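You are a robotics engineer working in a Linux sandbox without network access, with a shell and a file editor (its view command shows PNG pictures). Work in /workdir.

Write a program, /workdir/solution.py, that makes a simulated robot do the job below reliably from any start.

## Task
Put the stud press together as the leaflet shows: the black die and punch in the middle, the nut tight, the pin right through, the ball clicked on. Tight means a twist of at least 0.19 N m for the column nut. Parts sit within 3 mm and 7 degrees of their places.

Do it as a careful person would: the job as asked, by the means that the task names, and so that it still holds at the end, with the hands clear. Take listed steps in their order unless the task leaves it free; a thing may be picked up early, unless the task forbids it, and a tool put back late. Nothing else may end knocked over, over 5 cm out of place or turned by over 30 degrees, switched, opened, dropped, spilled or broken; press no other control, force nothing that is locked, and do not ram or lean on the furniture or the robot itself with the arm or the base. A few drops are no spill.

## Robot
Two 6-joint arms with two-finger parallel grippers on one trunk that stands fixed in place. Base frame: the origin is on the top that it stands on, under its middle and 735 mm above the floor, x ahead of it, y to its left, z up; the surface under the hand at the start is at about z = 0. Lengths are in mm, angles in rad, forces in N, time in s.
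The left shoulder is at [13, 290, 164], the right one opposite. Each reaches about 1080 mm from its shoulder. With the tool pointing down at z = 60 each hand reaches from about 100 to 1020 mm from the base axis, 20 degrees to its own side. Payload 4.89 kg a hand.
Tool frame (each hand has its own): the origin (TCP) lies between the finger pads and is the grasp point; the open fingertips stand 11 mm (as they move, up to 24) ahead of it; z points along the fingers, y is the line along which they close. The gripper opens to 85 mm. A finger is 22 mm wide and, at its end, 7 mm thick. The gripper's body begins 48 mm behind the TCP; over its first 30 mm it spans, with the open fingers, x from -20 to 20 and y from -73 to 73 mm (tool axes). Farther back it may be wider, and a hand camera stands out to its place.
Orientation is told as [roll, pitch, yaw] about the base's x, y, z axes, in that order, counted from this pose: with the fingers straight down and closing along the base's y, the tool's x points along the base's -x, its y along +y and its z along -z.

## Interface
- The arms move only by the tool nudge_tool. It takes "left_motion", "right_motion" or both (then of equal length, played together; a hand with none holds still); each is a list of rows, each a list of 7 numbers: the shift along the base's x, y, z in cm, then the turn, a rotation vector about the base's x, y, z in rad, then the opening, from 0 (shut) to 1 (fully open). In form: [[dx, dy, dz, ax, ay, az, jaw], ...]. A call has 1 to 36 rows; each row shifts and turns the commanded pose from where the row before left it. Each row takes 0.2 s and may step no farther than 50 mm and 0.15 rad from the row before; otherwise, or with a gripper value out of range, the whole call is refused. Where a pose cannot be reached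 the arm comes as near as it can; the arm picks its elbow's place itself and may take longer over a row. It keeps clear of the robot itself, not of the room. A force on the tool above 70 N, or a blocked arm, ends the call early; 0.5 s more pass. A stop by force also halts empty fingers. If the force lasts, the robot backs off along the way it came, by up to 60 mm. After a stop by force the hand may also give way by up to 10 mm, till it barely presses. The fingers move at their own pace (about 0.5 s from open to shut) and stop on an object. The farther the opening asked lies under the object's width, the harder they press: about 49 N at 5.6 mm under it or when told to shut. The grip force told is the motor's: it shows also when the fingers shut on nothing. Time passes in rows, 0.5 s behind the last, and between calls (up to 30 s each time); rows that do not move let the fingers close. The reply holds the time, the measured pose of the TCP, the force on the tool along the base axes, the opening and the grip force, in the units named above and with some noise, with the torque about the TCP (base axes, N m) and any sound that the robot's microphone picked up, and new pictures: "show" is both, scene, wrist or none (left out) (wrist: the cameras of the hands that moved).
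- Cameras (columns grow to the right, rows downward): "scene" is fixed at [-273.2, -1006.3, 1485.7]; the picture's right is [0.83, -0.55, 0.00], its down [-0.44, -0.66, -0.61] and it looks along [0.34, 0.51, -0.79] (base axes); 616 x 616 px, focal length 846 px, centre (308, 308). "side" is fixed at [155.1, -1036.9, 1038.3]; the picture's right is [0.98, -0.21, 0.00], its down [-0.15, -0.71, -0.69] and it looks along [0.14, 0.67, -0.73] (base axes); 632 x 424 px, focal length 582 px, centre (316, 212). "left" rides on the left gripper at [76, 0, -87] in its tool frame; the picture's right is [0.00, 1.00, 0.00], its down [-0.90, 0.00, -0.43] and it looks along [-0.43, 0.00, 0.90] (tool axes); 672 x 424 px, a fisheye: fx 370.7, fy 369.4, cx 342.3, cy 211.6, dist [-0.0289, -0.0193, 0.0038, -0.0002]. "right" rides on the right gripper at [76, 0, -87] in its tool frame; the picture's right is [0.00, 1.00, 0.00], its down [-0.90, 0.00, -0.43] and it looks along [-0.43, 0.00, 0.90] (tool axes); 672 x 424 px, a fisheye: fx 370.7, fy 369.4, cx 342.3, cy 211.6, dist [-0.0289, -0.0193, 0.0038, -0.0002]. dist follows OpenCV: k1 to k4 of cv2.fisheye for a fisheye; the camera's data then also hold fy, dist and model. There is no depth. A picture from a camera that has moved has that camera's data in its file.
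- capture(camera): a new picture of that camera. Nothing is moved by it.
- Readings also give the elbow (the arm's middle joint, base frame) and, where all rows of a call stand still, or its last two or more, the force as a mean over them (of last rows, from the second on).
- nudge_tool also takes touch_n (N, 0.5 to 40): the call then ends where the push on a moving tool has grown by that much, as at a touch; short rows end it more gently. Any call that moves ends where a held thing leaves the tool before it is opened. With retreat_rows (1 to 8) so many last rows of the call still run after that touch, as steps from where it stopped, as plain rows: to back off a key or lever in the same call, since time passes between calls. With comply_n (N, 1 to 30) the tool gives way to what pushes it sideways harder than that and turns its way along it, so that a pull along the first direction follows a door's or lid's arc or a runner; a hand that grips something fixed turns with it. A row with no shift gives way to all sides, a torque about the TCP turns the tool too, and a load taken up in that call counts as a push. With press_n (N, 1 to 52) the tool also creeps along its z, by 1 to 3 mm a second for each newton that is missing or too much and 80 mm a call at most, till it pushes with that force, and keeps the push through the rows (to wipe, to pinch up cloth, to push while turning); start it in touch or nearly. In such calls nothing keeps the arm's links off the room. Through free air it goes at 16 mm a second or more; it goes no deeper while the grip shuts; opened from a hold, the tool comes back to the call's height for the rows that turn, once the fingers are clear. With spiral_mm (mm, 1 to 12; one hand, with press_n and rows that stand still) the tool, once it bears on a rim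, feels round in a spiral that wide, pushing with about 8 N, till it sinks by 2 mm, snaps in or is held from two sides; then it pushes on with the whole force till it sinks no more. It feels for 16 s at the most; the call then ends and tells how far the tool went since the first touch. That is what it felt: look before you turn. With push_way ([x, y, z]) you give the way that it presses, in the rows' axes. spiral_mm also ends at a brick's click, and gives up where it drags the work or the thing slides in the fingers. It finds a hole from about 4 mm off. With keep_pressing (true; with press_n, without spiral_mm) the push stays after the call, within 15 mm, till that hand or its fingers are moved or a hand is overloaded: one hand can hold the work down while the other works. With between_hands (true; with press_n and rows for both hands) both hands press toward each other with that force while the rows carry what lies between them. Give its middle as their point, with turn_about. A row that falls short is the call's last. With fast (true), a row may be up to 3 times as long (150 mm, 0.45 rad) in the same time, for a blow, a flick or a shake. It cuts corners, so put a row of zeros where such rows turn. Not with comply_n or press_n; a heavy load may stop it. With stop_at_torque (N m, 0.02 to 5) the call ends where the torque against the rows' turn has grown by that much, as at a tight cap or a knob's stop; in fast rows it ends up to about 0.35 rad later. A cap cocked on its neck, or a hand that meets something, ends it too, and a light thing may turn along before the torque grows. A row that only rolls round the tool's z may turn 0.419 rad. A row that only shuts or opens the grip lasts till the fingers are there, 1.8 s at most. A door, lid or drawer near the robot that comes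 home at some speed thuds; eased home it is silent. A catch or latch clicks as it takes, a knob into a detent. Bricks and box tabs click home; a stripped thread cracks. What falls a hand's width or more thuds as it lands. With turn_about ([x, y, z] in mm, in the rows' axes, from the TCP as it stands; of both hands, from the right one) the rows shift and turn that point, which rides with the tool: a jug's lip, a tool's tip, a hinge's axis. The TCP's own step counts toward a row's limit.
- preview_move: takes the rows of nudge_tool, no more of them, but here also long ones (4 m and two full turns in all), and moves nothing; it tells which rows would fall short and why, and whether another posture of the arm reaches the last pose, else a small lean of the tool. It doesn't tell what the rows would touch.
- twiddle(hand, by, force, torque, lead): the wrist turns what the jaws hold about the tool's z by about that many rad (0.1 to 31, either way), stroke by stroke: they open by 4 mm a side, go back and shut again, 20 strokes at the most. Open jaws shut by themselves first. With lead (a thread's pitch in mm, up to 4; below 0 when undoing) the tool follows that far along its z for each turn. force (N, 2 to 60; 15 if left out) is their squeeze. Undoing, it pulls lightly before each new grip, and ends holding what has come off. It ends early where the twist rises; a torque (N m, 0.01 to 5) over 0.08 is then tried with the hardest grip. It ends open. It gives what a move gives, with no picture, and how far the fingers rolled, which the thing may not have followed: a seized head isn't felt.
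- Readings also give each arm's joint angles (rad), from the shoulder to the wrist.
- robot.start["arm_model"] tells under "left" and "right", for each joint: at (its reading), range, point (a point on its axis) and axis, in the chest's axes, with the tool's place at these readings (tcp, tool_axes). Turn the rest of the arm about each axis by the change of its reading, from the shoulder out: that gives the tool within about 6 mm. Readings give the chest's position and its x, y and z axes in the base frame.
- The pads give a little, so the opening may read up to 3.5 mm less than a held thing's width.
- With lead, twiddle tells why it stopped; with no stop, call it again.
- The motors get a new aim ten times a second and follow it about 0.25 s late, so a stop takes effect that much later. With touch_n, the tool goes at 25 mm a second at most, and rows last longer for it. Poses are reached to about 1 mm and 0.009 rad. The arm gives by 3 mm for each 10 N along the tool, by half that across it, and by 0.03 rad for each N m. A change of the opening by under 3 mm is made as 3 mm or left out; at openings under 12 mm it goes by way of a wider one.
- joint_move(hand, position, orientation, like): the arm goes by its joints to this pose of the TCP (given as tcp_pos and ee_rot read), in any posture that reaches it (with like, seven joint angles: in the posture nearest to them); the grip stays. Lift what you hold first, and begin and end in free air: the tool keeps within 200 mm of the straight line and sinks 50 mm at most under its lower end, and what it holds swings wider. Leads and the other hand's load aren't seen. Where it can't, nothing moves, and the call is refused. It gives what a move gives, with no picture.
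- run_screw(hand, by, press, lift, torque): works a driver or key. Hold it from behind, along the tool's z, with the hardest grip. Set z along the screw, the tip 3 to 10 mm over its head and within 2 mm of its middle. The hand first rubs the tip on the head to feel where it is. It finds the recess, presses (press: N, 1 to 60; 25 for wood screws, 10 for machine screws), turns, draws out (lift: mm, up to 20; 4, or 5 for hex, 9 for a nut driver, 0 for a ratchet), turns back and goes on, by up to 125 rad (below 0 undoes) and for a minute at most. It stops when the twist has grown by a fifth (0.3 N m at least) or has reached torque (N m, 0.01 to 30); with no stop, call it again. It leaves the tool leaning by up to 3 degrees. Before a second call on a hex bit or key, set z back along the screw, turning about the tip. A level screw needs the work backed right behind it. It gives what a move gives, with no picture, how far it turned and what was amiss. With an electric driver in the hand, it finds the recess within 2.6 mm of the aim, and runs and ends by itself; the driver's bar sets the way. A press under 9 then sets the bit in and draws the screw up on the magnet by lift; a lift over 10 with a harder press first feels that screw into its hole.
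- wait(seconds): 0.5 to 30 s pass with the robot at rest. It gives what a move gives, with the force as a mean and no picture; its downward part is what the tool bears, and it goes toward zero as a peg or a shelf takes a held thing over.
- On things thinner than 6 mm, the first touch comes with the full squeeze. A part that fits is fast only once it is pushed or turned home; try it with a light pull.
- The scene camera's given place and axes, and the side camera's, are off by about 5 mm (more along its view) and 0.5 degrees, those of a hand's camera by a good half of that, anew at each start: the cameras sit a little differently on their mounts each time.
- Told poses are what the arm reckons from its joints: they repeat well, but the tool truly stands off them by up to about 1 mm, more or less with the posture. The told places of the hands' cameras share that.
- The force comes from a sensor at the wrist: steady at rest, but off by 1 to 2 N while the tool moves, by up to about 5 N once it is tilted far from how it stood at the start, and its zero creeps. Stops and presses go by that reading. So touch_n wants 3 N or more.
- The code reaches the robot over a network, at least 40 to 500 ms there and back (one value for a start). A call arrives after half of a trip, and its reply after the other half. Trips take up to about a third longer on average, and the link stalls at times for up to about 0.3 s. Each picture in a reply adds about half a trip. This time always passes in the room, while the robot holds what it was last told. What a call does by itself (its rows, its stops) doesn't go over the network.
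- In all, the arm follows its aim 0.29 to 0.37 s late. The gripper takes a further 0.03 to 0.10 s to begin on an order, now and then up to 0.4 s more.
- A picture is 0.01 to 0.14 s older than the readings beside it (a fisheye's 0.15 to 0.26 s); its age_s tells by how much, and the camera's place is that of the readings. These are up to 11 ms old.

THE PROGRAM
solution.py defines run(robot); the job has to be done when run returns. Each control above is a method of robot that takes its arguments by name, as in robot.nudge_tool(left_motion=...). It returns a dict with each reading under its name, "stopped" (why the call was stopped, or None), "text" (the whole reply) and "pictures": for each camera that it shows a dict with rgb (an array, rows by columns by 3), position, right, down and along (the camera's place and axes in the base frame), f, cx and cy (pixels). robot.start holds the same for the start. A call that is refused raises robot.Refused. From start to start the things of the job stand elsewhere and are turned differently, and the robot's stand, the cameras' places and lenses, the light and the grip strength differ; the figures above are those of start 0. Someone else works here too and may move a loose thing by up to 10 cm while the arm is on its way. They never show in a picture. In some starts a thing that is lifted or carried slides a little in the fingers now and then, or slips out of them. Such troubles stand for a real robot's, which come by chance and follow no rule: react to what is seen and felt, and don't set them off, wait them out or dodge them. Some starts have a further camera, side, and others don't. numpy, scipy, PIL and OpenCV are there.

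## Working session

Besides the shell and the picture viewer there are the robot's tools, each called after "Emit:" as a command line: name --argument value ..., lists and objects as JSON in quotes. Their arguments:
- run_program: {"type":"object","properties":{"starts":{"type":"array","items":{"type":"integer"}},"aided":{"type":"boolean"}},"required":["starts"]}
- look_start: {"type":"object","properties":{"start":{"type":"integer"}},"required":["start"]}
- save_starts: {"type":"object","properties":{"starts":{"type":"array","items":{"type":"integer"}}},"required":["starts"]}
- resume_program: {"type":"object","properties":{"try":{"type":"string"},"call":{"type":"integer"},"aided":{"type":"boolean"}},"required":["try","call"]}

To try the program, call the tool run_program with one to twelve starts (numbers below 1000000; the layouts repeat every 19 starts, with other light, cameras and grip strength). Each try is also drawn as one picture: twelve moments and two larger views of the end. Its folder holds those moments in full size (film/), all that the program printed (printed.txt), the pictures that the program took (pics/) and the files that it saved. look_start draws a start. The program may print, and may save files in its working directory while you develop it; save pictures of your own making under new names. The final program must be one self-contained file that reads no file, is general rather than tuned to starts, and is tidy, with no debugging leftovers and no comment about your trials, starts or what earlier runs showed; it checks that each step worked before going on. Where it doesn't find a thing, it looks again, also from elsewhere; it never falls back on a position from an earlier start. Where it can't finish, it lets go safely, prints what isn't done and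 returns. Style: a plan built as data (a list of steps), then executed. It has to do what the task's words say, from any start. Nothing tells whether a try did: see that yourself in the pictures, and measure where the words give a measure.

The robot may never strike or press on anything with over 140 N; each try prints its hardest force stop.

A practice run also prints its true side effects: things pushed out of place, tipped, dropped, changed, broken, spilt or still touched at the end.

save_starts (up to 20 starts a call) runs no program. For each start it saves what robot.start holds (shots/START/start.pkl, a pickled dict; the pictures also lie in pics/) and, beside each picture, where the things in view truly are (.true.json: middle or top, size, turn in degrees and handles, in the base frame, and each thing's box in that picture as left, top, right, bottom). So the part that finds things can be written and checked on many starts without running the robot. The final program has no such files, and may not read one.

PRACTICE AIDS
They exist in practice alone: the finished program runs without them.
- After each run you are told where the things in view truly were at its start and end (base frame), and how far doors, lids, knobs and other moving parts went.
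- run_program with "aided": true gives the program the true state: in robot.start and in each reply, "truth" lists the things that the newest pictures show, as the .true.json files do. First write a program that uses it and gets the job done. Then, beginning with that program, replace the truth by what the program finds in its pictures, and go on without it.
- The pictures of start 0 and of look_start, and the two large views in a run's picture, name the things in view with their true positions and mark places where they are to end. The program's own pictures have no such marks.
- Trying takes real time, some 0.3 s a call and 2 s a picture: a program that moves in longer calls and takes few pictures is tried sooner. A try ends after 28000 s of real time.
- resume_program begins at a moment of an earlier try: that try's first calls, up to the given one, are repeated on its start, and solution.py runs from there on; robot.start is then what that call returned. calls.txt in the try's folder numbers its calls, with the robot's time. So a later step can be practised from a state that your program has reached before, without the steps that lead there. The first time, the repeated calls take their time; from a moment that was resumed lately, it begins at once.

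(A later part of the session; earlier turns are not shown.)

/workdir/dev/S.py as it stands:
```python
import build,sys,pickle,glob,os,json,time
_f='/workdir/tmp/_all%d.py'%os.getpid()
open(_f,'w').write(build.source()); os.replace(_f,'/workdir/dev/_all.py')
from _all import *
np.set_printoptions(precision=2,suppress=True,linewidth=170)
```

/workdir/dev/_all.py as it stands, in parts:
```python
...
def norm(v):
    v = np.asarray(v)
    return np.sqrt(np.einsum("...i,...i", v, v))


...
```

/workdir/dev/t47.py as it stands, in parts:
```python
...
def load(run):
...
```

View /workdir/tmp/o.png

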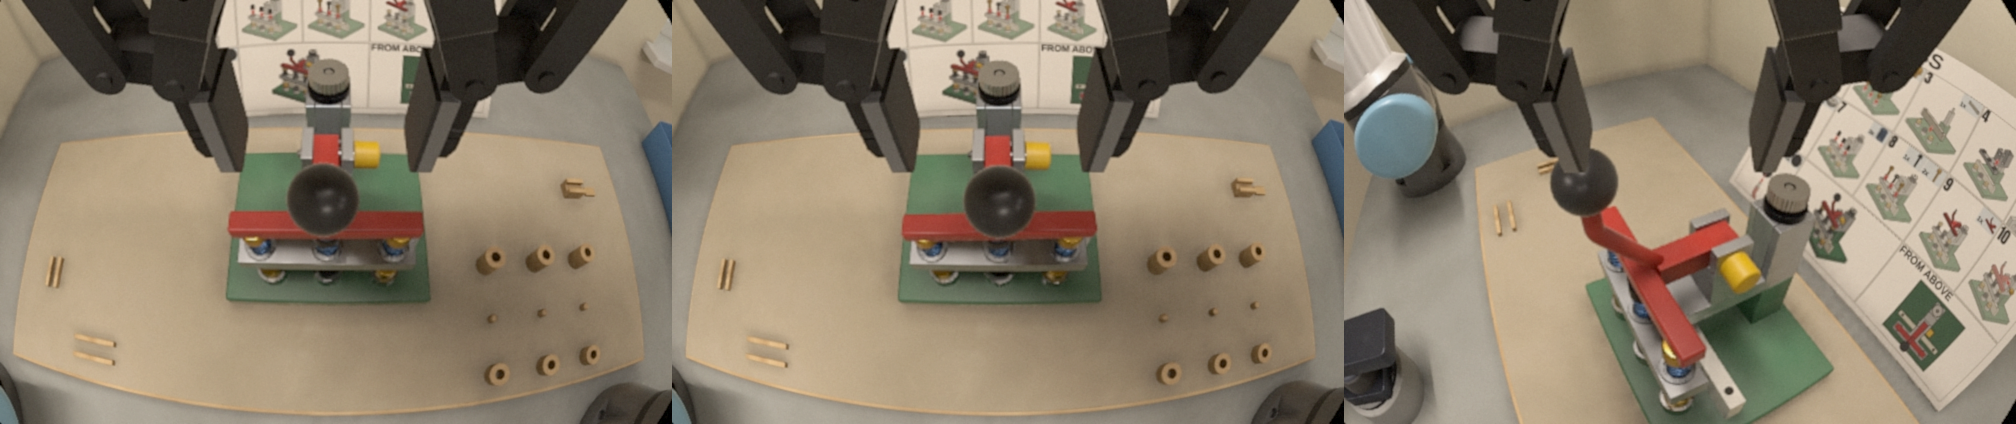

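```bash
cd /workdir && python3 - <<'E'
import cv2,glob,json,numpy as np
ims=[]
for n in (51,52,53,56,63,64,66,68):
    f=glob.glob(f'/workdir/runs/035_start1011/pics/{n:03d}_*.png')[0]
    d=json.load(open(f[:-4]+'.json'))
    im=(255*(cv2.imread(f)/255.)**0.7).astype(np.uint8)
    R=np.array([d['right'],d['down'],d['along']]); p=R@(np.array([331,-329,24.])-d['position'])
    r=np.hypot(*p[:2]); a=np.arctan2(r,p[2]); u=p[:2]/r*a*d['f']+[d['cx'],d['cy']]
    c=cv2.getRectSubPix(im,(200,200),(float(u[0]),float(u[1])))[::-1,::-1]
    c=cv2.resize(c,(400,400),interpolation=cv2.INTER_CUBIC); cv2.putText(c,str(n),(4,16),0,.6,(0,255,255),1); ims.append(c)
cv2.imwrite('/workdir/tmp/o.png',np.vstack([np.hstack(ims[:4]),np.hstack(ims[4:])]))
E
cat runs/025_start*/printed.txt | sort | uniq -c; grep -l 'did not close' runs/0[23]*/printed.txt
```

```text
      1 Not in place: pin.
      1 Setback: the ball is no longer where it was.
      1 Setback: the fingers did not close on the brass die as they should.
      1 Setback: the head has left the fingers.
      1 Setback: the nut has left the fingers.
      1 Setback: the spring has left the fingers.
      9 The press is assembled.
runs/023_start31/printed.txt
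runs/023_start41/printed.txt
runs/024_start49/printed.txt
runs/025_start1009/printed.txt
runs/035_start1011/printed.txt
```

View /workdir/tmp/o.png

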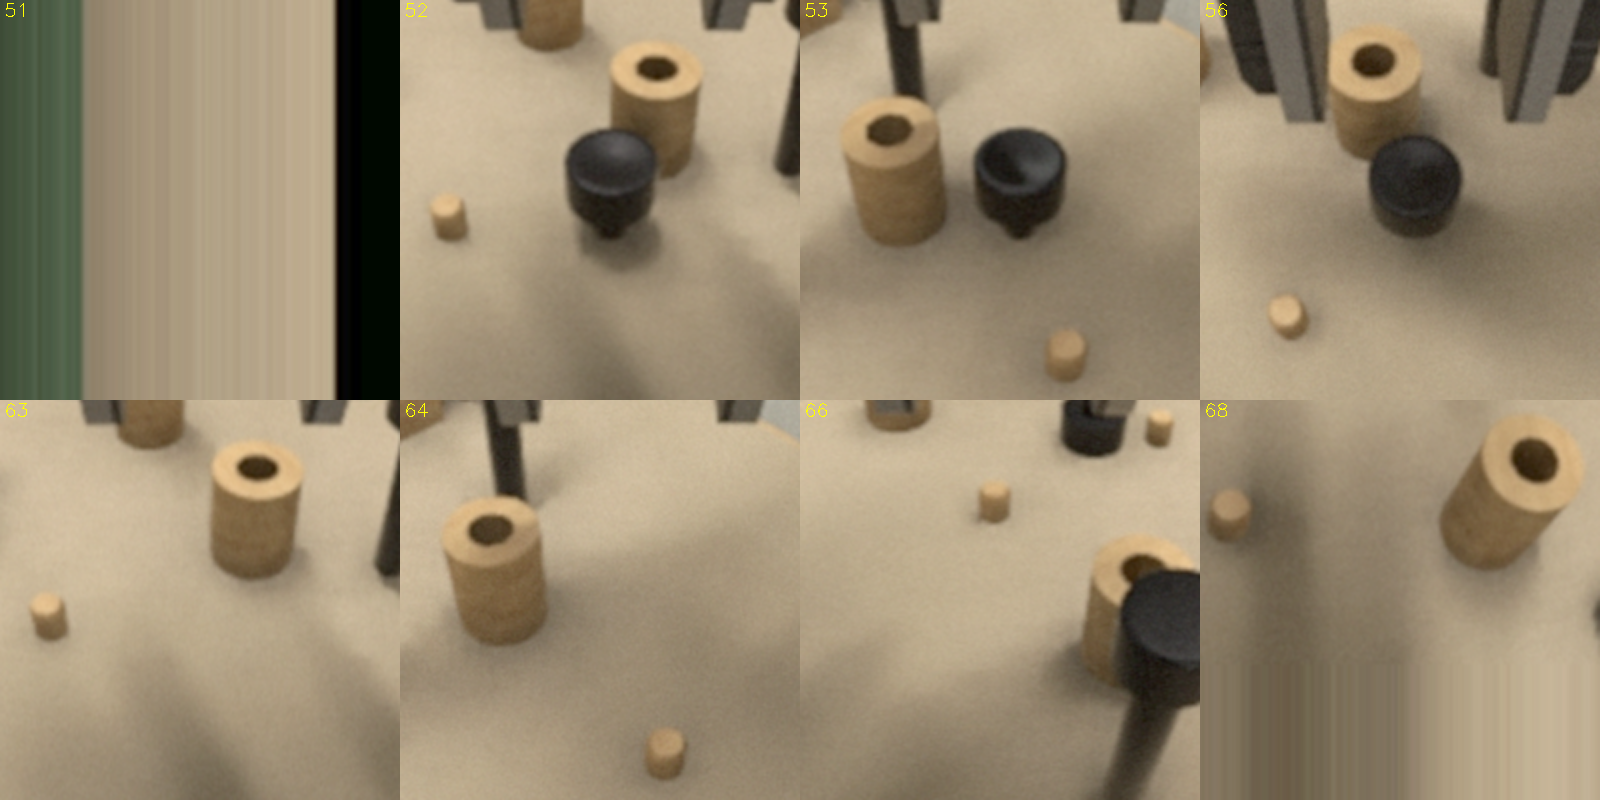

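```bash
cd /workdir && python3 - <<'E'
import cv2,glob,json,numpy as np,os
def pic(run,n):
    f=glob.glob(f'/workdir/runs/{run}/pics/{n:03d}_*.png')[0]
    im=(255*(cv2.imread(f)[::-1,::-1]/255.)**0.75).astype(np.uint8); im=cv2.resize(im,None,fx=.7,fy=.7,interpolation=cv2.INTER_AREA)
    cv2.putText(im,f'{run[9:]} {n}',(4,16),0,.6,(0,255,255),1); return im
ns=sorted(int(os.path.basename(f)[:3]) for f in glob.glob('/workdir/runs/035_start1010/pics/*.png'))
print(ns[30:70])
P=np.array([414,155,48.])
c=[]
for n in ns:
    f=glob.glob(f'/workdir/runs/035_start1010/pics/{n:03d}_*.json')[0]; d=json.load(open(f))
    v=P-d['position']
    if n>60 and np.linalg.norm(v)<300 and v@d['along']/np.linalg.norm(v)>0.9 and 'left' in f: c.append(n)
print(c)
top=[pic('035_start1011',n) for n in (52,63,68,69)]
bot=[pic('035_start1010',n) for n in c[:4]]
cv2.imwrite('/workdir/tmp/o.png',np.vstack([np.hstack(top),np.hstack(bot+[bot[0]*0]*(4-len(bot)))]))
E
cd dev && python3 - <<'E'
from D import *
for n in range(67,77):
    run=f'034_start{n}'; ys=[]
    fs=sorted(glob.glob(f'../runs/{run}/v*.pkl')); k=max(i for i,f in enumerate(fs) if 'screw_down' in f or f.endswith('_nut.pkl'))
    for f in fs[k:]:
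        t=[x for x in pickle.load(open(f,'rb'))['truth'] or [] if 'nut' in x['name']]
        if t: ys.append(t[0]['yaw'])
    print(n,'nut yaw after tightening .. end',ys[0],ys[-1],'range',max(ys)-min(ys))
E
```

```text
[52, 53, 54, 57, 64, 69, 70, 71, 75, 81, 88, 91, 92, 95, 97, 106, 114, 116, 117, 118, 121, 122, 123, 124, 126, 129, 135, 141, 142, 143, 145, 151, 155, 156, 158, 160, 165, 172, 174, 184]
[117, 118, 121, 122, 123, 124, 126, 129, 143]
67 nut yaw after tightening .. end -87.0 -87.0 range 0.0
68 nut yaw after tightening .. end 145.0 145.0 range 0.0
69 nut yaw after tightening .. end 51.0 51.0 range 0.0
70 nut yaw after tightening .. end 48.0 48.0 range 0.0
71 nut yaw after tightening .. end 133.0 133.0 range 0.0
72 nut yaw after tightening .. end -140.0 -140.0 range 0.0
73 nut yaw after tightening .. end -102.0 -102.0 range 0.0
74 nut yaw after tightening .. end 20.0 20.0 range 0.0
75 nut yaw after tightening .. end 60.0 61.0 range 1.0
76 nut yaw after tightening .. end -91.0 -91.0 range 0.0
```

View /workdir/tmp/o.png

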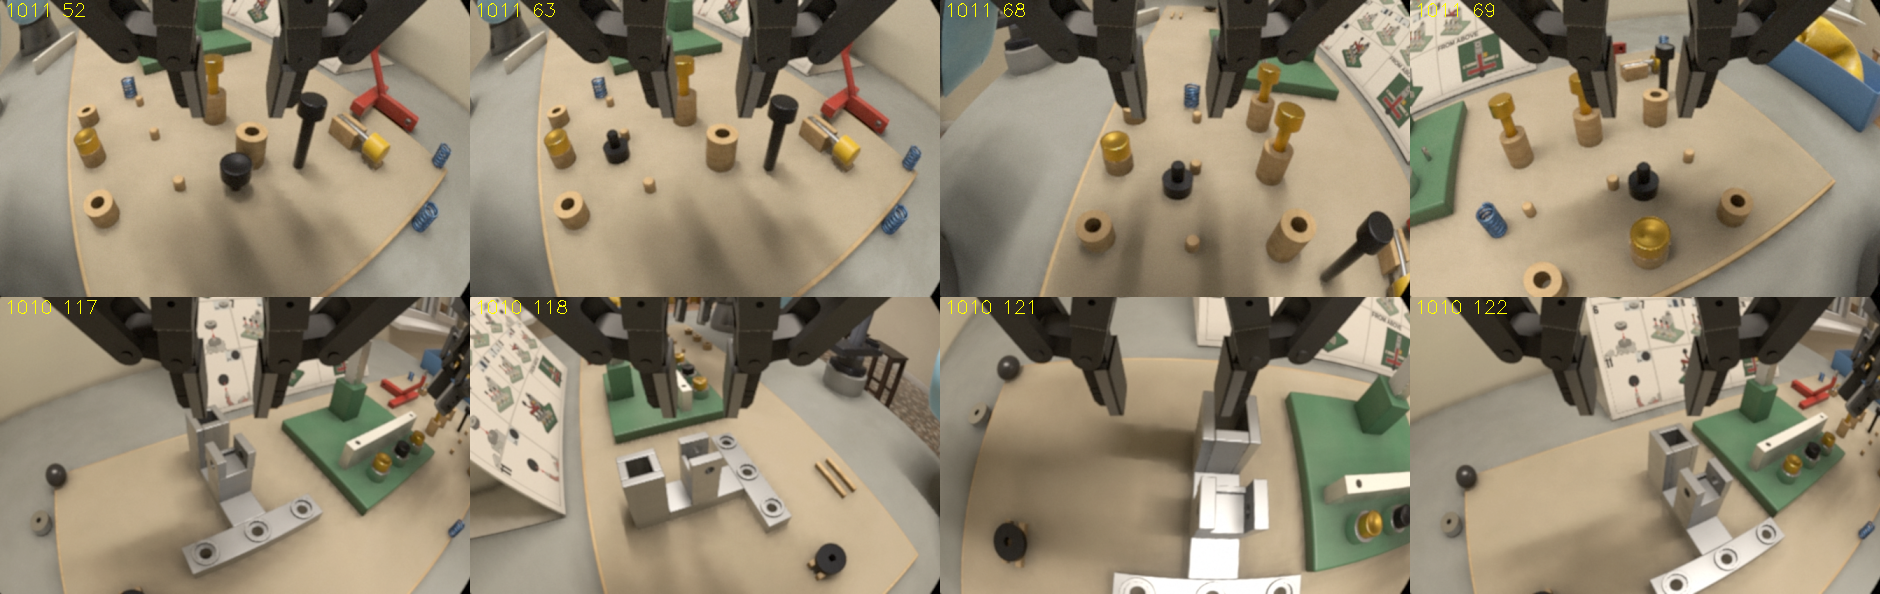

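```bash
cd /workdir && cmp solution.py tmp/solution_035.py && cat > solution.py <<'E'
def run(robot):
    s = robot.start
    print(s['clock'], s['right_tcp_pos'], s['right_width'], s['right_wrist_force'], s['stopped'], s.get('heard'))
    for cam in ('right', 'scene'):
        r = robot.capture(camera=cam)
        print(cam, [(t['name'], t['centre'], t.get('tilt')) for t in r.get('truth', []) if 'eyelet die' in t['name']])
E
```

```text
(no output)
```

Emit:
resume_program --try "035_start1011" --call 55 --aided true

```text
start 1011: the program ran to its end; ended at 189 s after 2 calls; force stops 0; side effects: none; picture: runs/036_start1011/film.png
truly, at the start (base frame, mm): edge fence middle [156.0, 181.0, 17.0], turned -118.0 degrees; press head middle [414.0, 205.0, 48.0], turned -90.0 degrees; thick washer middle [330.0, 335.0, 23.0], turned -90.0 degrees; stud die middle [235.0, -245.0, 26.0], turned -90.0 degrees; return spring middle [289.0, -152.0, 23.0], turned 14.0 degrees; stud punch middle [355.0, -245.0, 43.0], turned -90.0 degrees; eyelet die middle [331.0, -329.0, 24.0], turned -77.0 degrees; return spring middle [525.0, -414.0, 23.0], turned -115.0 degrees; eyelet punch middle [385.0, -335.0, 43.0], turned -142.0 degrees; stud die middle [235.0, -180.0, 26.0], turned -90.0 degrees; return spring middle [446.0, -439.0, 12.0], turned 65.0 degrees; stud punch middle [355.0, -180.0, 43.0], turned -90.0 degrees; press lever middle [559.0, -316.0, 53.0], turned -165.0 degrees; pivot pin middle [450.0, -344.0, 27.0], turned 24.0 degrees; column nut middle [429.0, 423.0, 10.0], turned 161.0 degrees; handle ball middle [591.0, 290.0, 15.0], turned -5.0 degrees
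truly, at the end (base frame, mm): edge fence middle [156.0, 181.0, 17.0], turned -118.0 degrees; press head middle [413.0, 205.0, 48.0], turned -90.0 degrees; thick washer middle [330.0, 335.0, 23.0], turned -90.0 degrees; stud die middle [235.0, -245.0, 26.0], turned -90.0 degrees; return spring middle [289.0, -152.0, 23.0], turned 14.0 degrees; stud punch middle [355.0, -245.0, 43.0], turned -90.0 degrees; eyelet die middle [283.0, -264.0, 24.0], turned 147.0 degrees; return spring middle [525.0, -414.0, 23.0], turned -115.0 degrees; eyelet punch middle [385.0, -335.0, 43.0], turned -142.0 degrees; stud die middle [345.0, 42.0, 44.0], turned -77.0 degrees; return spring middle [446.0, -439.0, 12.0], turned 65.0 degrees; stud punch middle [355.0, -180.0, 43.0], turned -90.0 degrees; press lever middle [559.0, -316.0, 53.0], turned -165.0 degrees; pivot pin middle [450.0, -344.0, 27.0], turned 23.0 degrees; column nut middle [429.0, 423.0, 10.0], turned 161.0 degrees; handle ball middle [591.0, 290.0, 15.0], turned -5.0 degrees
188.3 [281.5, -264.3, 50.9] 18.0 [0.3, 0.6, -0.8] None None
right [('eyelet die', [283.0, -264.0, 24.0], 180)]
scene [('eyelet die', [283.0, -264.0, 24.0], 180)]
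```

Emit:
resume_program --try "035_start1011" --call 54 --aided true

```text
start 1011: the program ran to its end; ended at 187 s after 2 calls; force stops 0; side effects: none; picture: runs/037_start1011/film.png
truly, at the start (base frame, mm): edge fence middle [156.0, 181.0, 17.0], turned -118.0 degrees; press head middle [414.0, 205.0, 48.0], turned -90.0 degrees; thick washer middle [330.0, 335.0, 23.0], turned -90.0 degrees; stud die middle [235.0, -245.0, 26.0], turned -90.0 degrees; return spring middle [289.0, -152.0, 23.0], turned 14.0 degrees; stud punch middle [355.0, -245.0, 43.0], turned -90.0 degrees; eyelet die middle [331.0, -329.0, 24.0], turned -77.0 degrees; return spring middle [525.0, -414.0, 23.0], turned -115.0 degrees; eyelet punch middle [385.0, -335.0, 43.0], turned -142.0 degrees; stud die middle [235.0, -180.0, 26.0], turned -90.0 degrees; return spring middle [446.0, -439.0, 12.0], turned 65.0 degrees; stud punch middle [355.0, -180.0, 43.0], turned -90.0 degrees; press lever middle [559.0, -316.0, 53.0], turned -165.0 degrees; pivot pin middle [450.0, -344.0, 27.0], turned 24.0 degrees; column nut middle [429.0, 423.0, 10.0], turned 161.0 degrees; handle ball middle [591.0, 290.0, 15.0], turned -5.0 degrees
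truly, at the end (base frame, mm): edge fence middle [156.0, 181.0, 17.0], turned -118.0 degrees; press head middle [413.0, 205.0, 48.0], turned -90.0 degrees; thick washer middle [330.0, 335.0, 23.0], turned -90.0 degrees; stud die middle [235.0, -245.0, 26.0], turned -90.0 degrees; return spring middle [289.0, -152.0, 23.0], turned 14.0 degrees; stud punch middle [355.0, -245.0, 43.0], turned -90.0 degrees; eyelet die middle [283.0, -264.0, 24.0], turned 147.0 degrees; return spring middle [525.0, -414.0, 23.0], turned -115.0 degrees; eyelet punch middle [385.0, -335.0, 43.0], turned -142.0 degrees; stud die middle [345.0, 42.0, 44.0], turned -77.0 degrees; return spring middle [446.0, -439.0, 12.0], turned 65.0 degrees; stud punch middle [355.0, -180.0, 43.0], turned -90.0 degrees; press lever middle [559.0, -316.0, 53.0], turned -165.0 degrees; pivot pin middle [450.0, -344.0, 27.0], turned 23.0 degrees; column nut middle [429.0, 423.0, 10.0], turned 161.0 degrees; handle ball middle [591.0, 290.0, 15.0], turned -5.0 degrees
185.8 [281.8, -264.3, 71.1] 18.0 [0.7, -0.2, 0.9] None None
right [('eyelet die', [283.0, -264.0, 24.0], 180)]
scene [('eyelet die', [283.0, -264.0, 24.0], 180)]
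```

```bash
cd /workdir && cp tmp/solution_035.py solution.py && md5sum solution.py
```

```text
38efb3ba8becbdaea22b8f89ff140809  solution.py
```

```bash
cd /workdir && cp runs/036_start1011/solution.py solution.py && head -3 solution.py
```

```text
def run(robot):
    s = robot.start
    print(s['clock'], s['right_tcp_pos'], s['right_width'], s['right_wrist_force'], s['stopped'], s.get('heard'))
```

Emit:
resume_program --try "035_start1011" --call 43 --aided true

```text
start 1011: the program ran to its end; ended at 147 s after 2 calls; force stops 0; side effects: none; picture: runs/038_start1011/film.png
truly, at the start (base frame, mm): edge fence middle [156.0, 181.0, 17.0], turned -118.0 degrees; press head middle [414.0, 205.0, 48.0], turned -90.0 degrees; thick washer middle [330.0, 335.0, 23.0], turned -90.0 degrees; stud die middle [235.0, -245.0, 26.0], turned -90.0 degrees; return spring middle [289.0, -152.0, 23.0], turned 14.0 degrees; stud punch middle [355.0, -245.0, 43.0], turned -90.0 degrees; eyelet die middle [331.0, -329.0, 24.0], turned -77.0 degrees; return spring middle [525.0, -414.0, 23.0], turned -115.0 degrees; eyelet punch middle [385.0, -335.0, 43.0], turned -142.0 degrees; stud die middle [235.0, -180.0, 26.0], turned -90.0 degrees; return spring middle [446.0, -439.0, 12.0], turned 65.0 degrees; stud punch middle [355.0, -180.0, 43.0], turned -90.0 degrees; press lever middle [559.0, -316.0, 53.0], turned -165.0 degrees; pivot pin middle [450.0, -344.0, 27.0], turned 24.0 degrees; column nut middle [429.0, 423.0, 10.0], turned 161.0 degrees; handle ball middle [591.0, 290.0, 15.0], turned -5.0 degrees
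truly, at the end (base frame, mm): edge fence middle [156.0, 181.0, 17.0], turned -118.0 degrees; press head middle [413.0, 205.0, 48.0], turned -90.0 degrees; thick washer middle [330.0, 335.0, 23.0], turned -90.0 degrees; stud die middle [235.0, -245.0, 26.0], turned -90.0 degrees; return spring middle [289.0, -152.0, 23.0], turned 14.0 degrees; stud punch middle [355.0, -245.0, 43.0], turned -90.0 degrees; eyelet die middle [283.0, -264.0, 24.0], turned 147.0 degrees; return spring middle [525.0, -414.0, 23.0], turned -115.0 degrees; eyelet punch middle [385.0, -335.0, 43.0], turned -142.0 degrees; stud die middle [345.0, 42.0, 44.0], turned -77.0 degrees; return spring middle [446.0, -439.0, 12.0], turned 65.0 degrees; stud punch middle [355.0, -180.0, 43.0], turned -90.0 degrees; press lever middle [559.0, -316.0, 53.0], turned -165.0 degrees; pivot pin middle [450.0, -344.0, 27.0], turned 23.0 degrees; column nut middle [429.0, 423.0, 10.0], turned 161.0 degrees; handle ball middle [591.0, 290.0, 15.0], turned -5.0 degrees
146.6 [329.3, -329.6, 52.0] 31.2 [0.0, 0.2, 0.0] None None
right [('eyelet die', [283.0, -264.0, 24.0], 180)]
scene [('eyelet die', [283.0, -264.0, 24.0], 180)]
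```

Emit:
resume_program --try "035_start1011" --call 42 --aided true

```text
start 1011: the program ran to its end; ended at 145 s after 2 calls; force stops 0; side effects: none; picture: runs/039_start1011/film.png
truly, at the start (base frame, mm): edge fence middle [156.0, 181.0, 17.0], turned -118.0 degrees; press head middle [414.0, 205.0, 48.0], turned -90.0 degrees; thick washer middle [330.0, 335.0, 23.0], turned -90.0 degrees; stud die middle [235.0, -245.0, 26.0], turned -90.0 degrees; return spring middle [289.0, -152.0, 23.0], turned 14.0 degrees; stud punch middle [355.0, -245.0, 43.0], turned -90.0 degrees; eyelet die middle [331.0, -329.0, 24.0], turned -77.0 degrees; return spring middle [525.0, -414.0, 23.0], turned -115.0 degrees; eyelet punch middle [385.0, -335.0, 43.0], turned -142.0 degrees; stud die middle [235.0, -180.0, 26.0], turned -90.0 degrees; return spring middle [446.0, -439.0, 12.0], turned 65.0 degrees; stud punch middle [355.0, -180.0, 43.0], turned -90.0 degrees; press lever middle [559.0, -316.0, 53.0], turned -165.0 degrees; pivot pin middle [450.0, -344.0, 27.0], turned 24.0 degrees; column nut middle [429.0, 423.0, 10.0], turned 161.0 degrees; handle ball middle [591.0, 290.0, 15.0], turned -5.0 degrees
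truly, at the end (base frame, mm): edge fence middle [156.0, 181.0, 17.0], turned -118.0 degrees; press head middle [413.0, 205.0, 48.0], turned -90.0 degrees; thick washer middle [330.0, 335.0, 23.0], turned -90.0 degrees; stud die middle [235.0, -245.0, 26.0], turned -90.0 degrees; return spring middle [289.0, -152.0, 23.0], turned 14.0 degrees; stud punch middle [355.0, -245.0, 43.0], turned -90.0 degrees; eyelet die middle [283.0, -264.0, 24.0], turned 147.0 degrees; return spring middle [525.0, -414.0, 23.0], turned -115.0 degrees; eyelet punch middle [385.0, -335.0, 43.0], turned -142.0 degrees; stud die middle [345.0, 42.0, 44.0], turned -77.0 degrees; return spring middle [446.0, -439.0, 12.0], turned 65.0 degrees; stud punch middle [355.0, -180.0, 43.0], turned -90.0 degrees; press lever middle [559.0, -316.0, 53.0], turned -165.0 degrees; pivot pin middle [450.0, -344.0, 27.0], turned 23.0 degrees; column nut middle [429.0, 423.0, 10.0], turned 161.0 degrees; handle ball middle [591.0, 290.0, 15.0], turned -5.0 degrees
144.2 [329.4, -329.7, 72.3] 31.2 [-0.1, -0.3, 0.3] None None
right [('eyelet die', [283.0, -264.0, 24.0], 180)]
scene [('eyelet die', [283.0, -264.0, 24.0], 180)]
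```

```bash
cd /workdir && cp tmp/solution_035.py solution.py && md5sum solution.py
```

```text
38efb3ba8becbdaea22b8f89ff140809  solution.py
```

```bash
cd /workdir && for d in runs/035_start*; do cmp solution.py $d/solution.py && echo -n "same "; done; echo; cat runs/035_start*/printed.txt | sort | uniq -c; grep -n -i 'truth\|pickle\|open(\|_pk' solution.py | wc -l; tail -22 solution.py
```

```text
same same same same same same same same same same 
      1 Setback: the fingers did not close on the black die as they should.
      1 Setback: the head is no longer where it was.
     10 The press is assembled.
0


def run(robot):
    cell, remaining, redone = Cell(robot), list(PLAN), 0
    try:
        get_bearings(cell)
        survey(cell, KIT)
        while remaining and redone < TRIES:
            try:
                if not carry_out(cell, remaining[0]):
                    break
                remaining.pop(0)
            except Undone as undone:
                print(f"Setback: out of its seat again: {names_of(undone.args)}.")
                remaining, redone = [*undone.args, *remaining], redone + 1
        with suppress(Setback):
            remaining = remaining or look_over(cell, LAST_LOOK)
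    except Exception as trouble:
        print(f"Stopping: {trouble}.")
    if cell.bench is not None:
        withdraw(cell)
    print(f"Not in place: {names_of(remaining)}." if remaining else "The press is assembled.")
```

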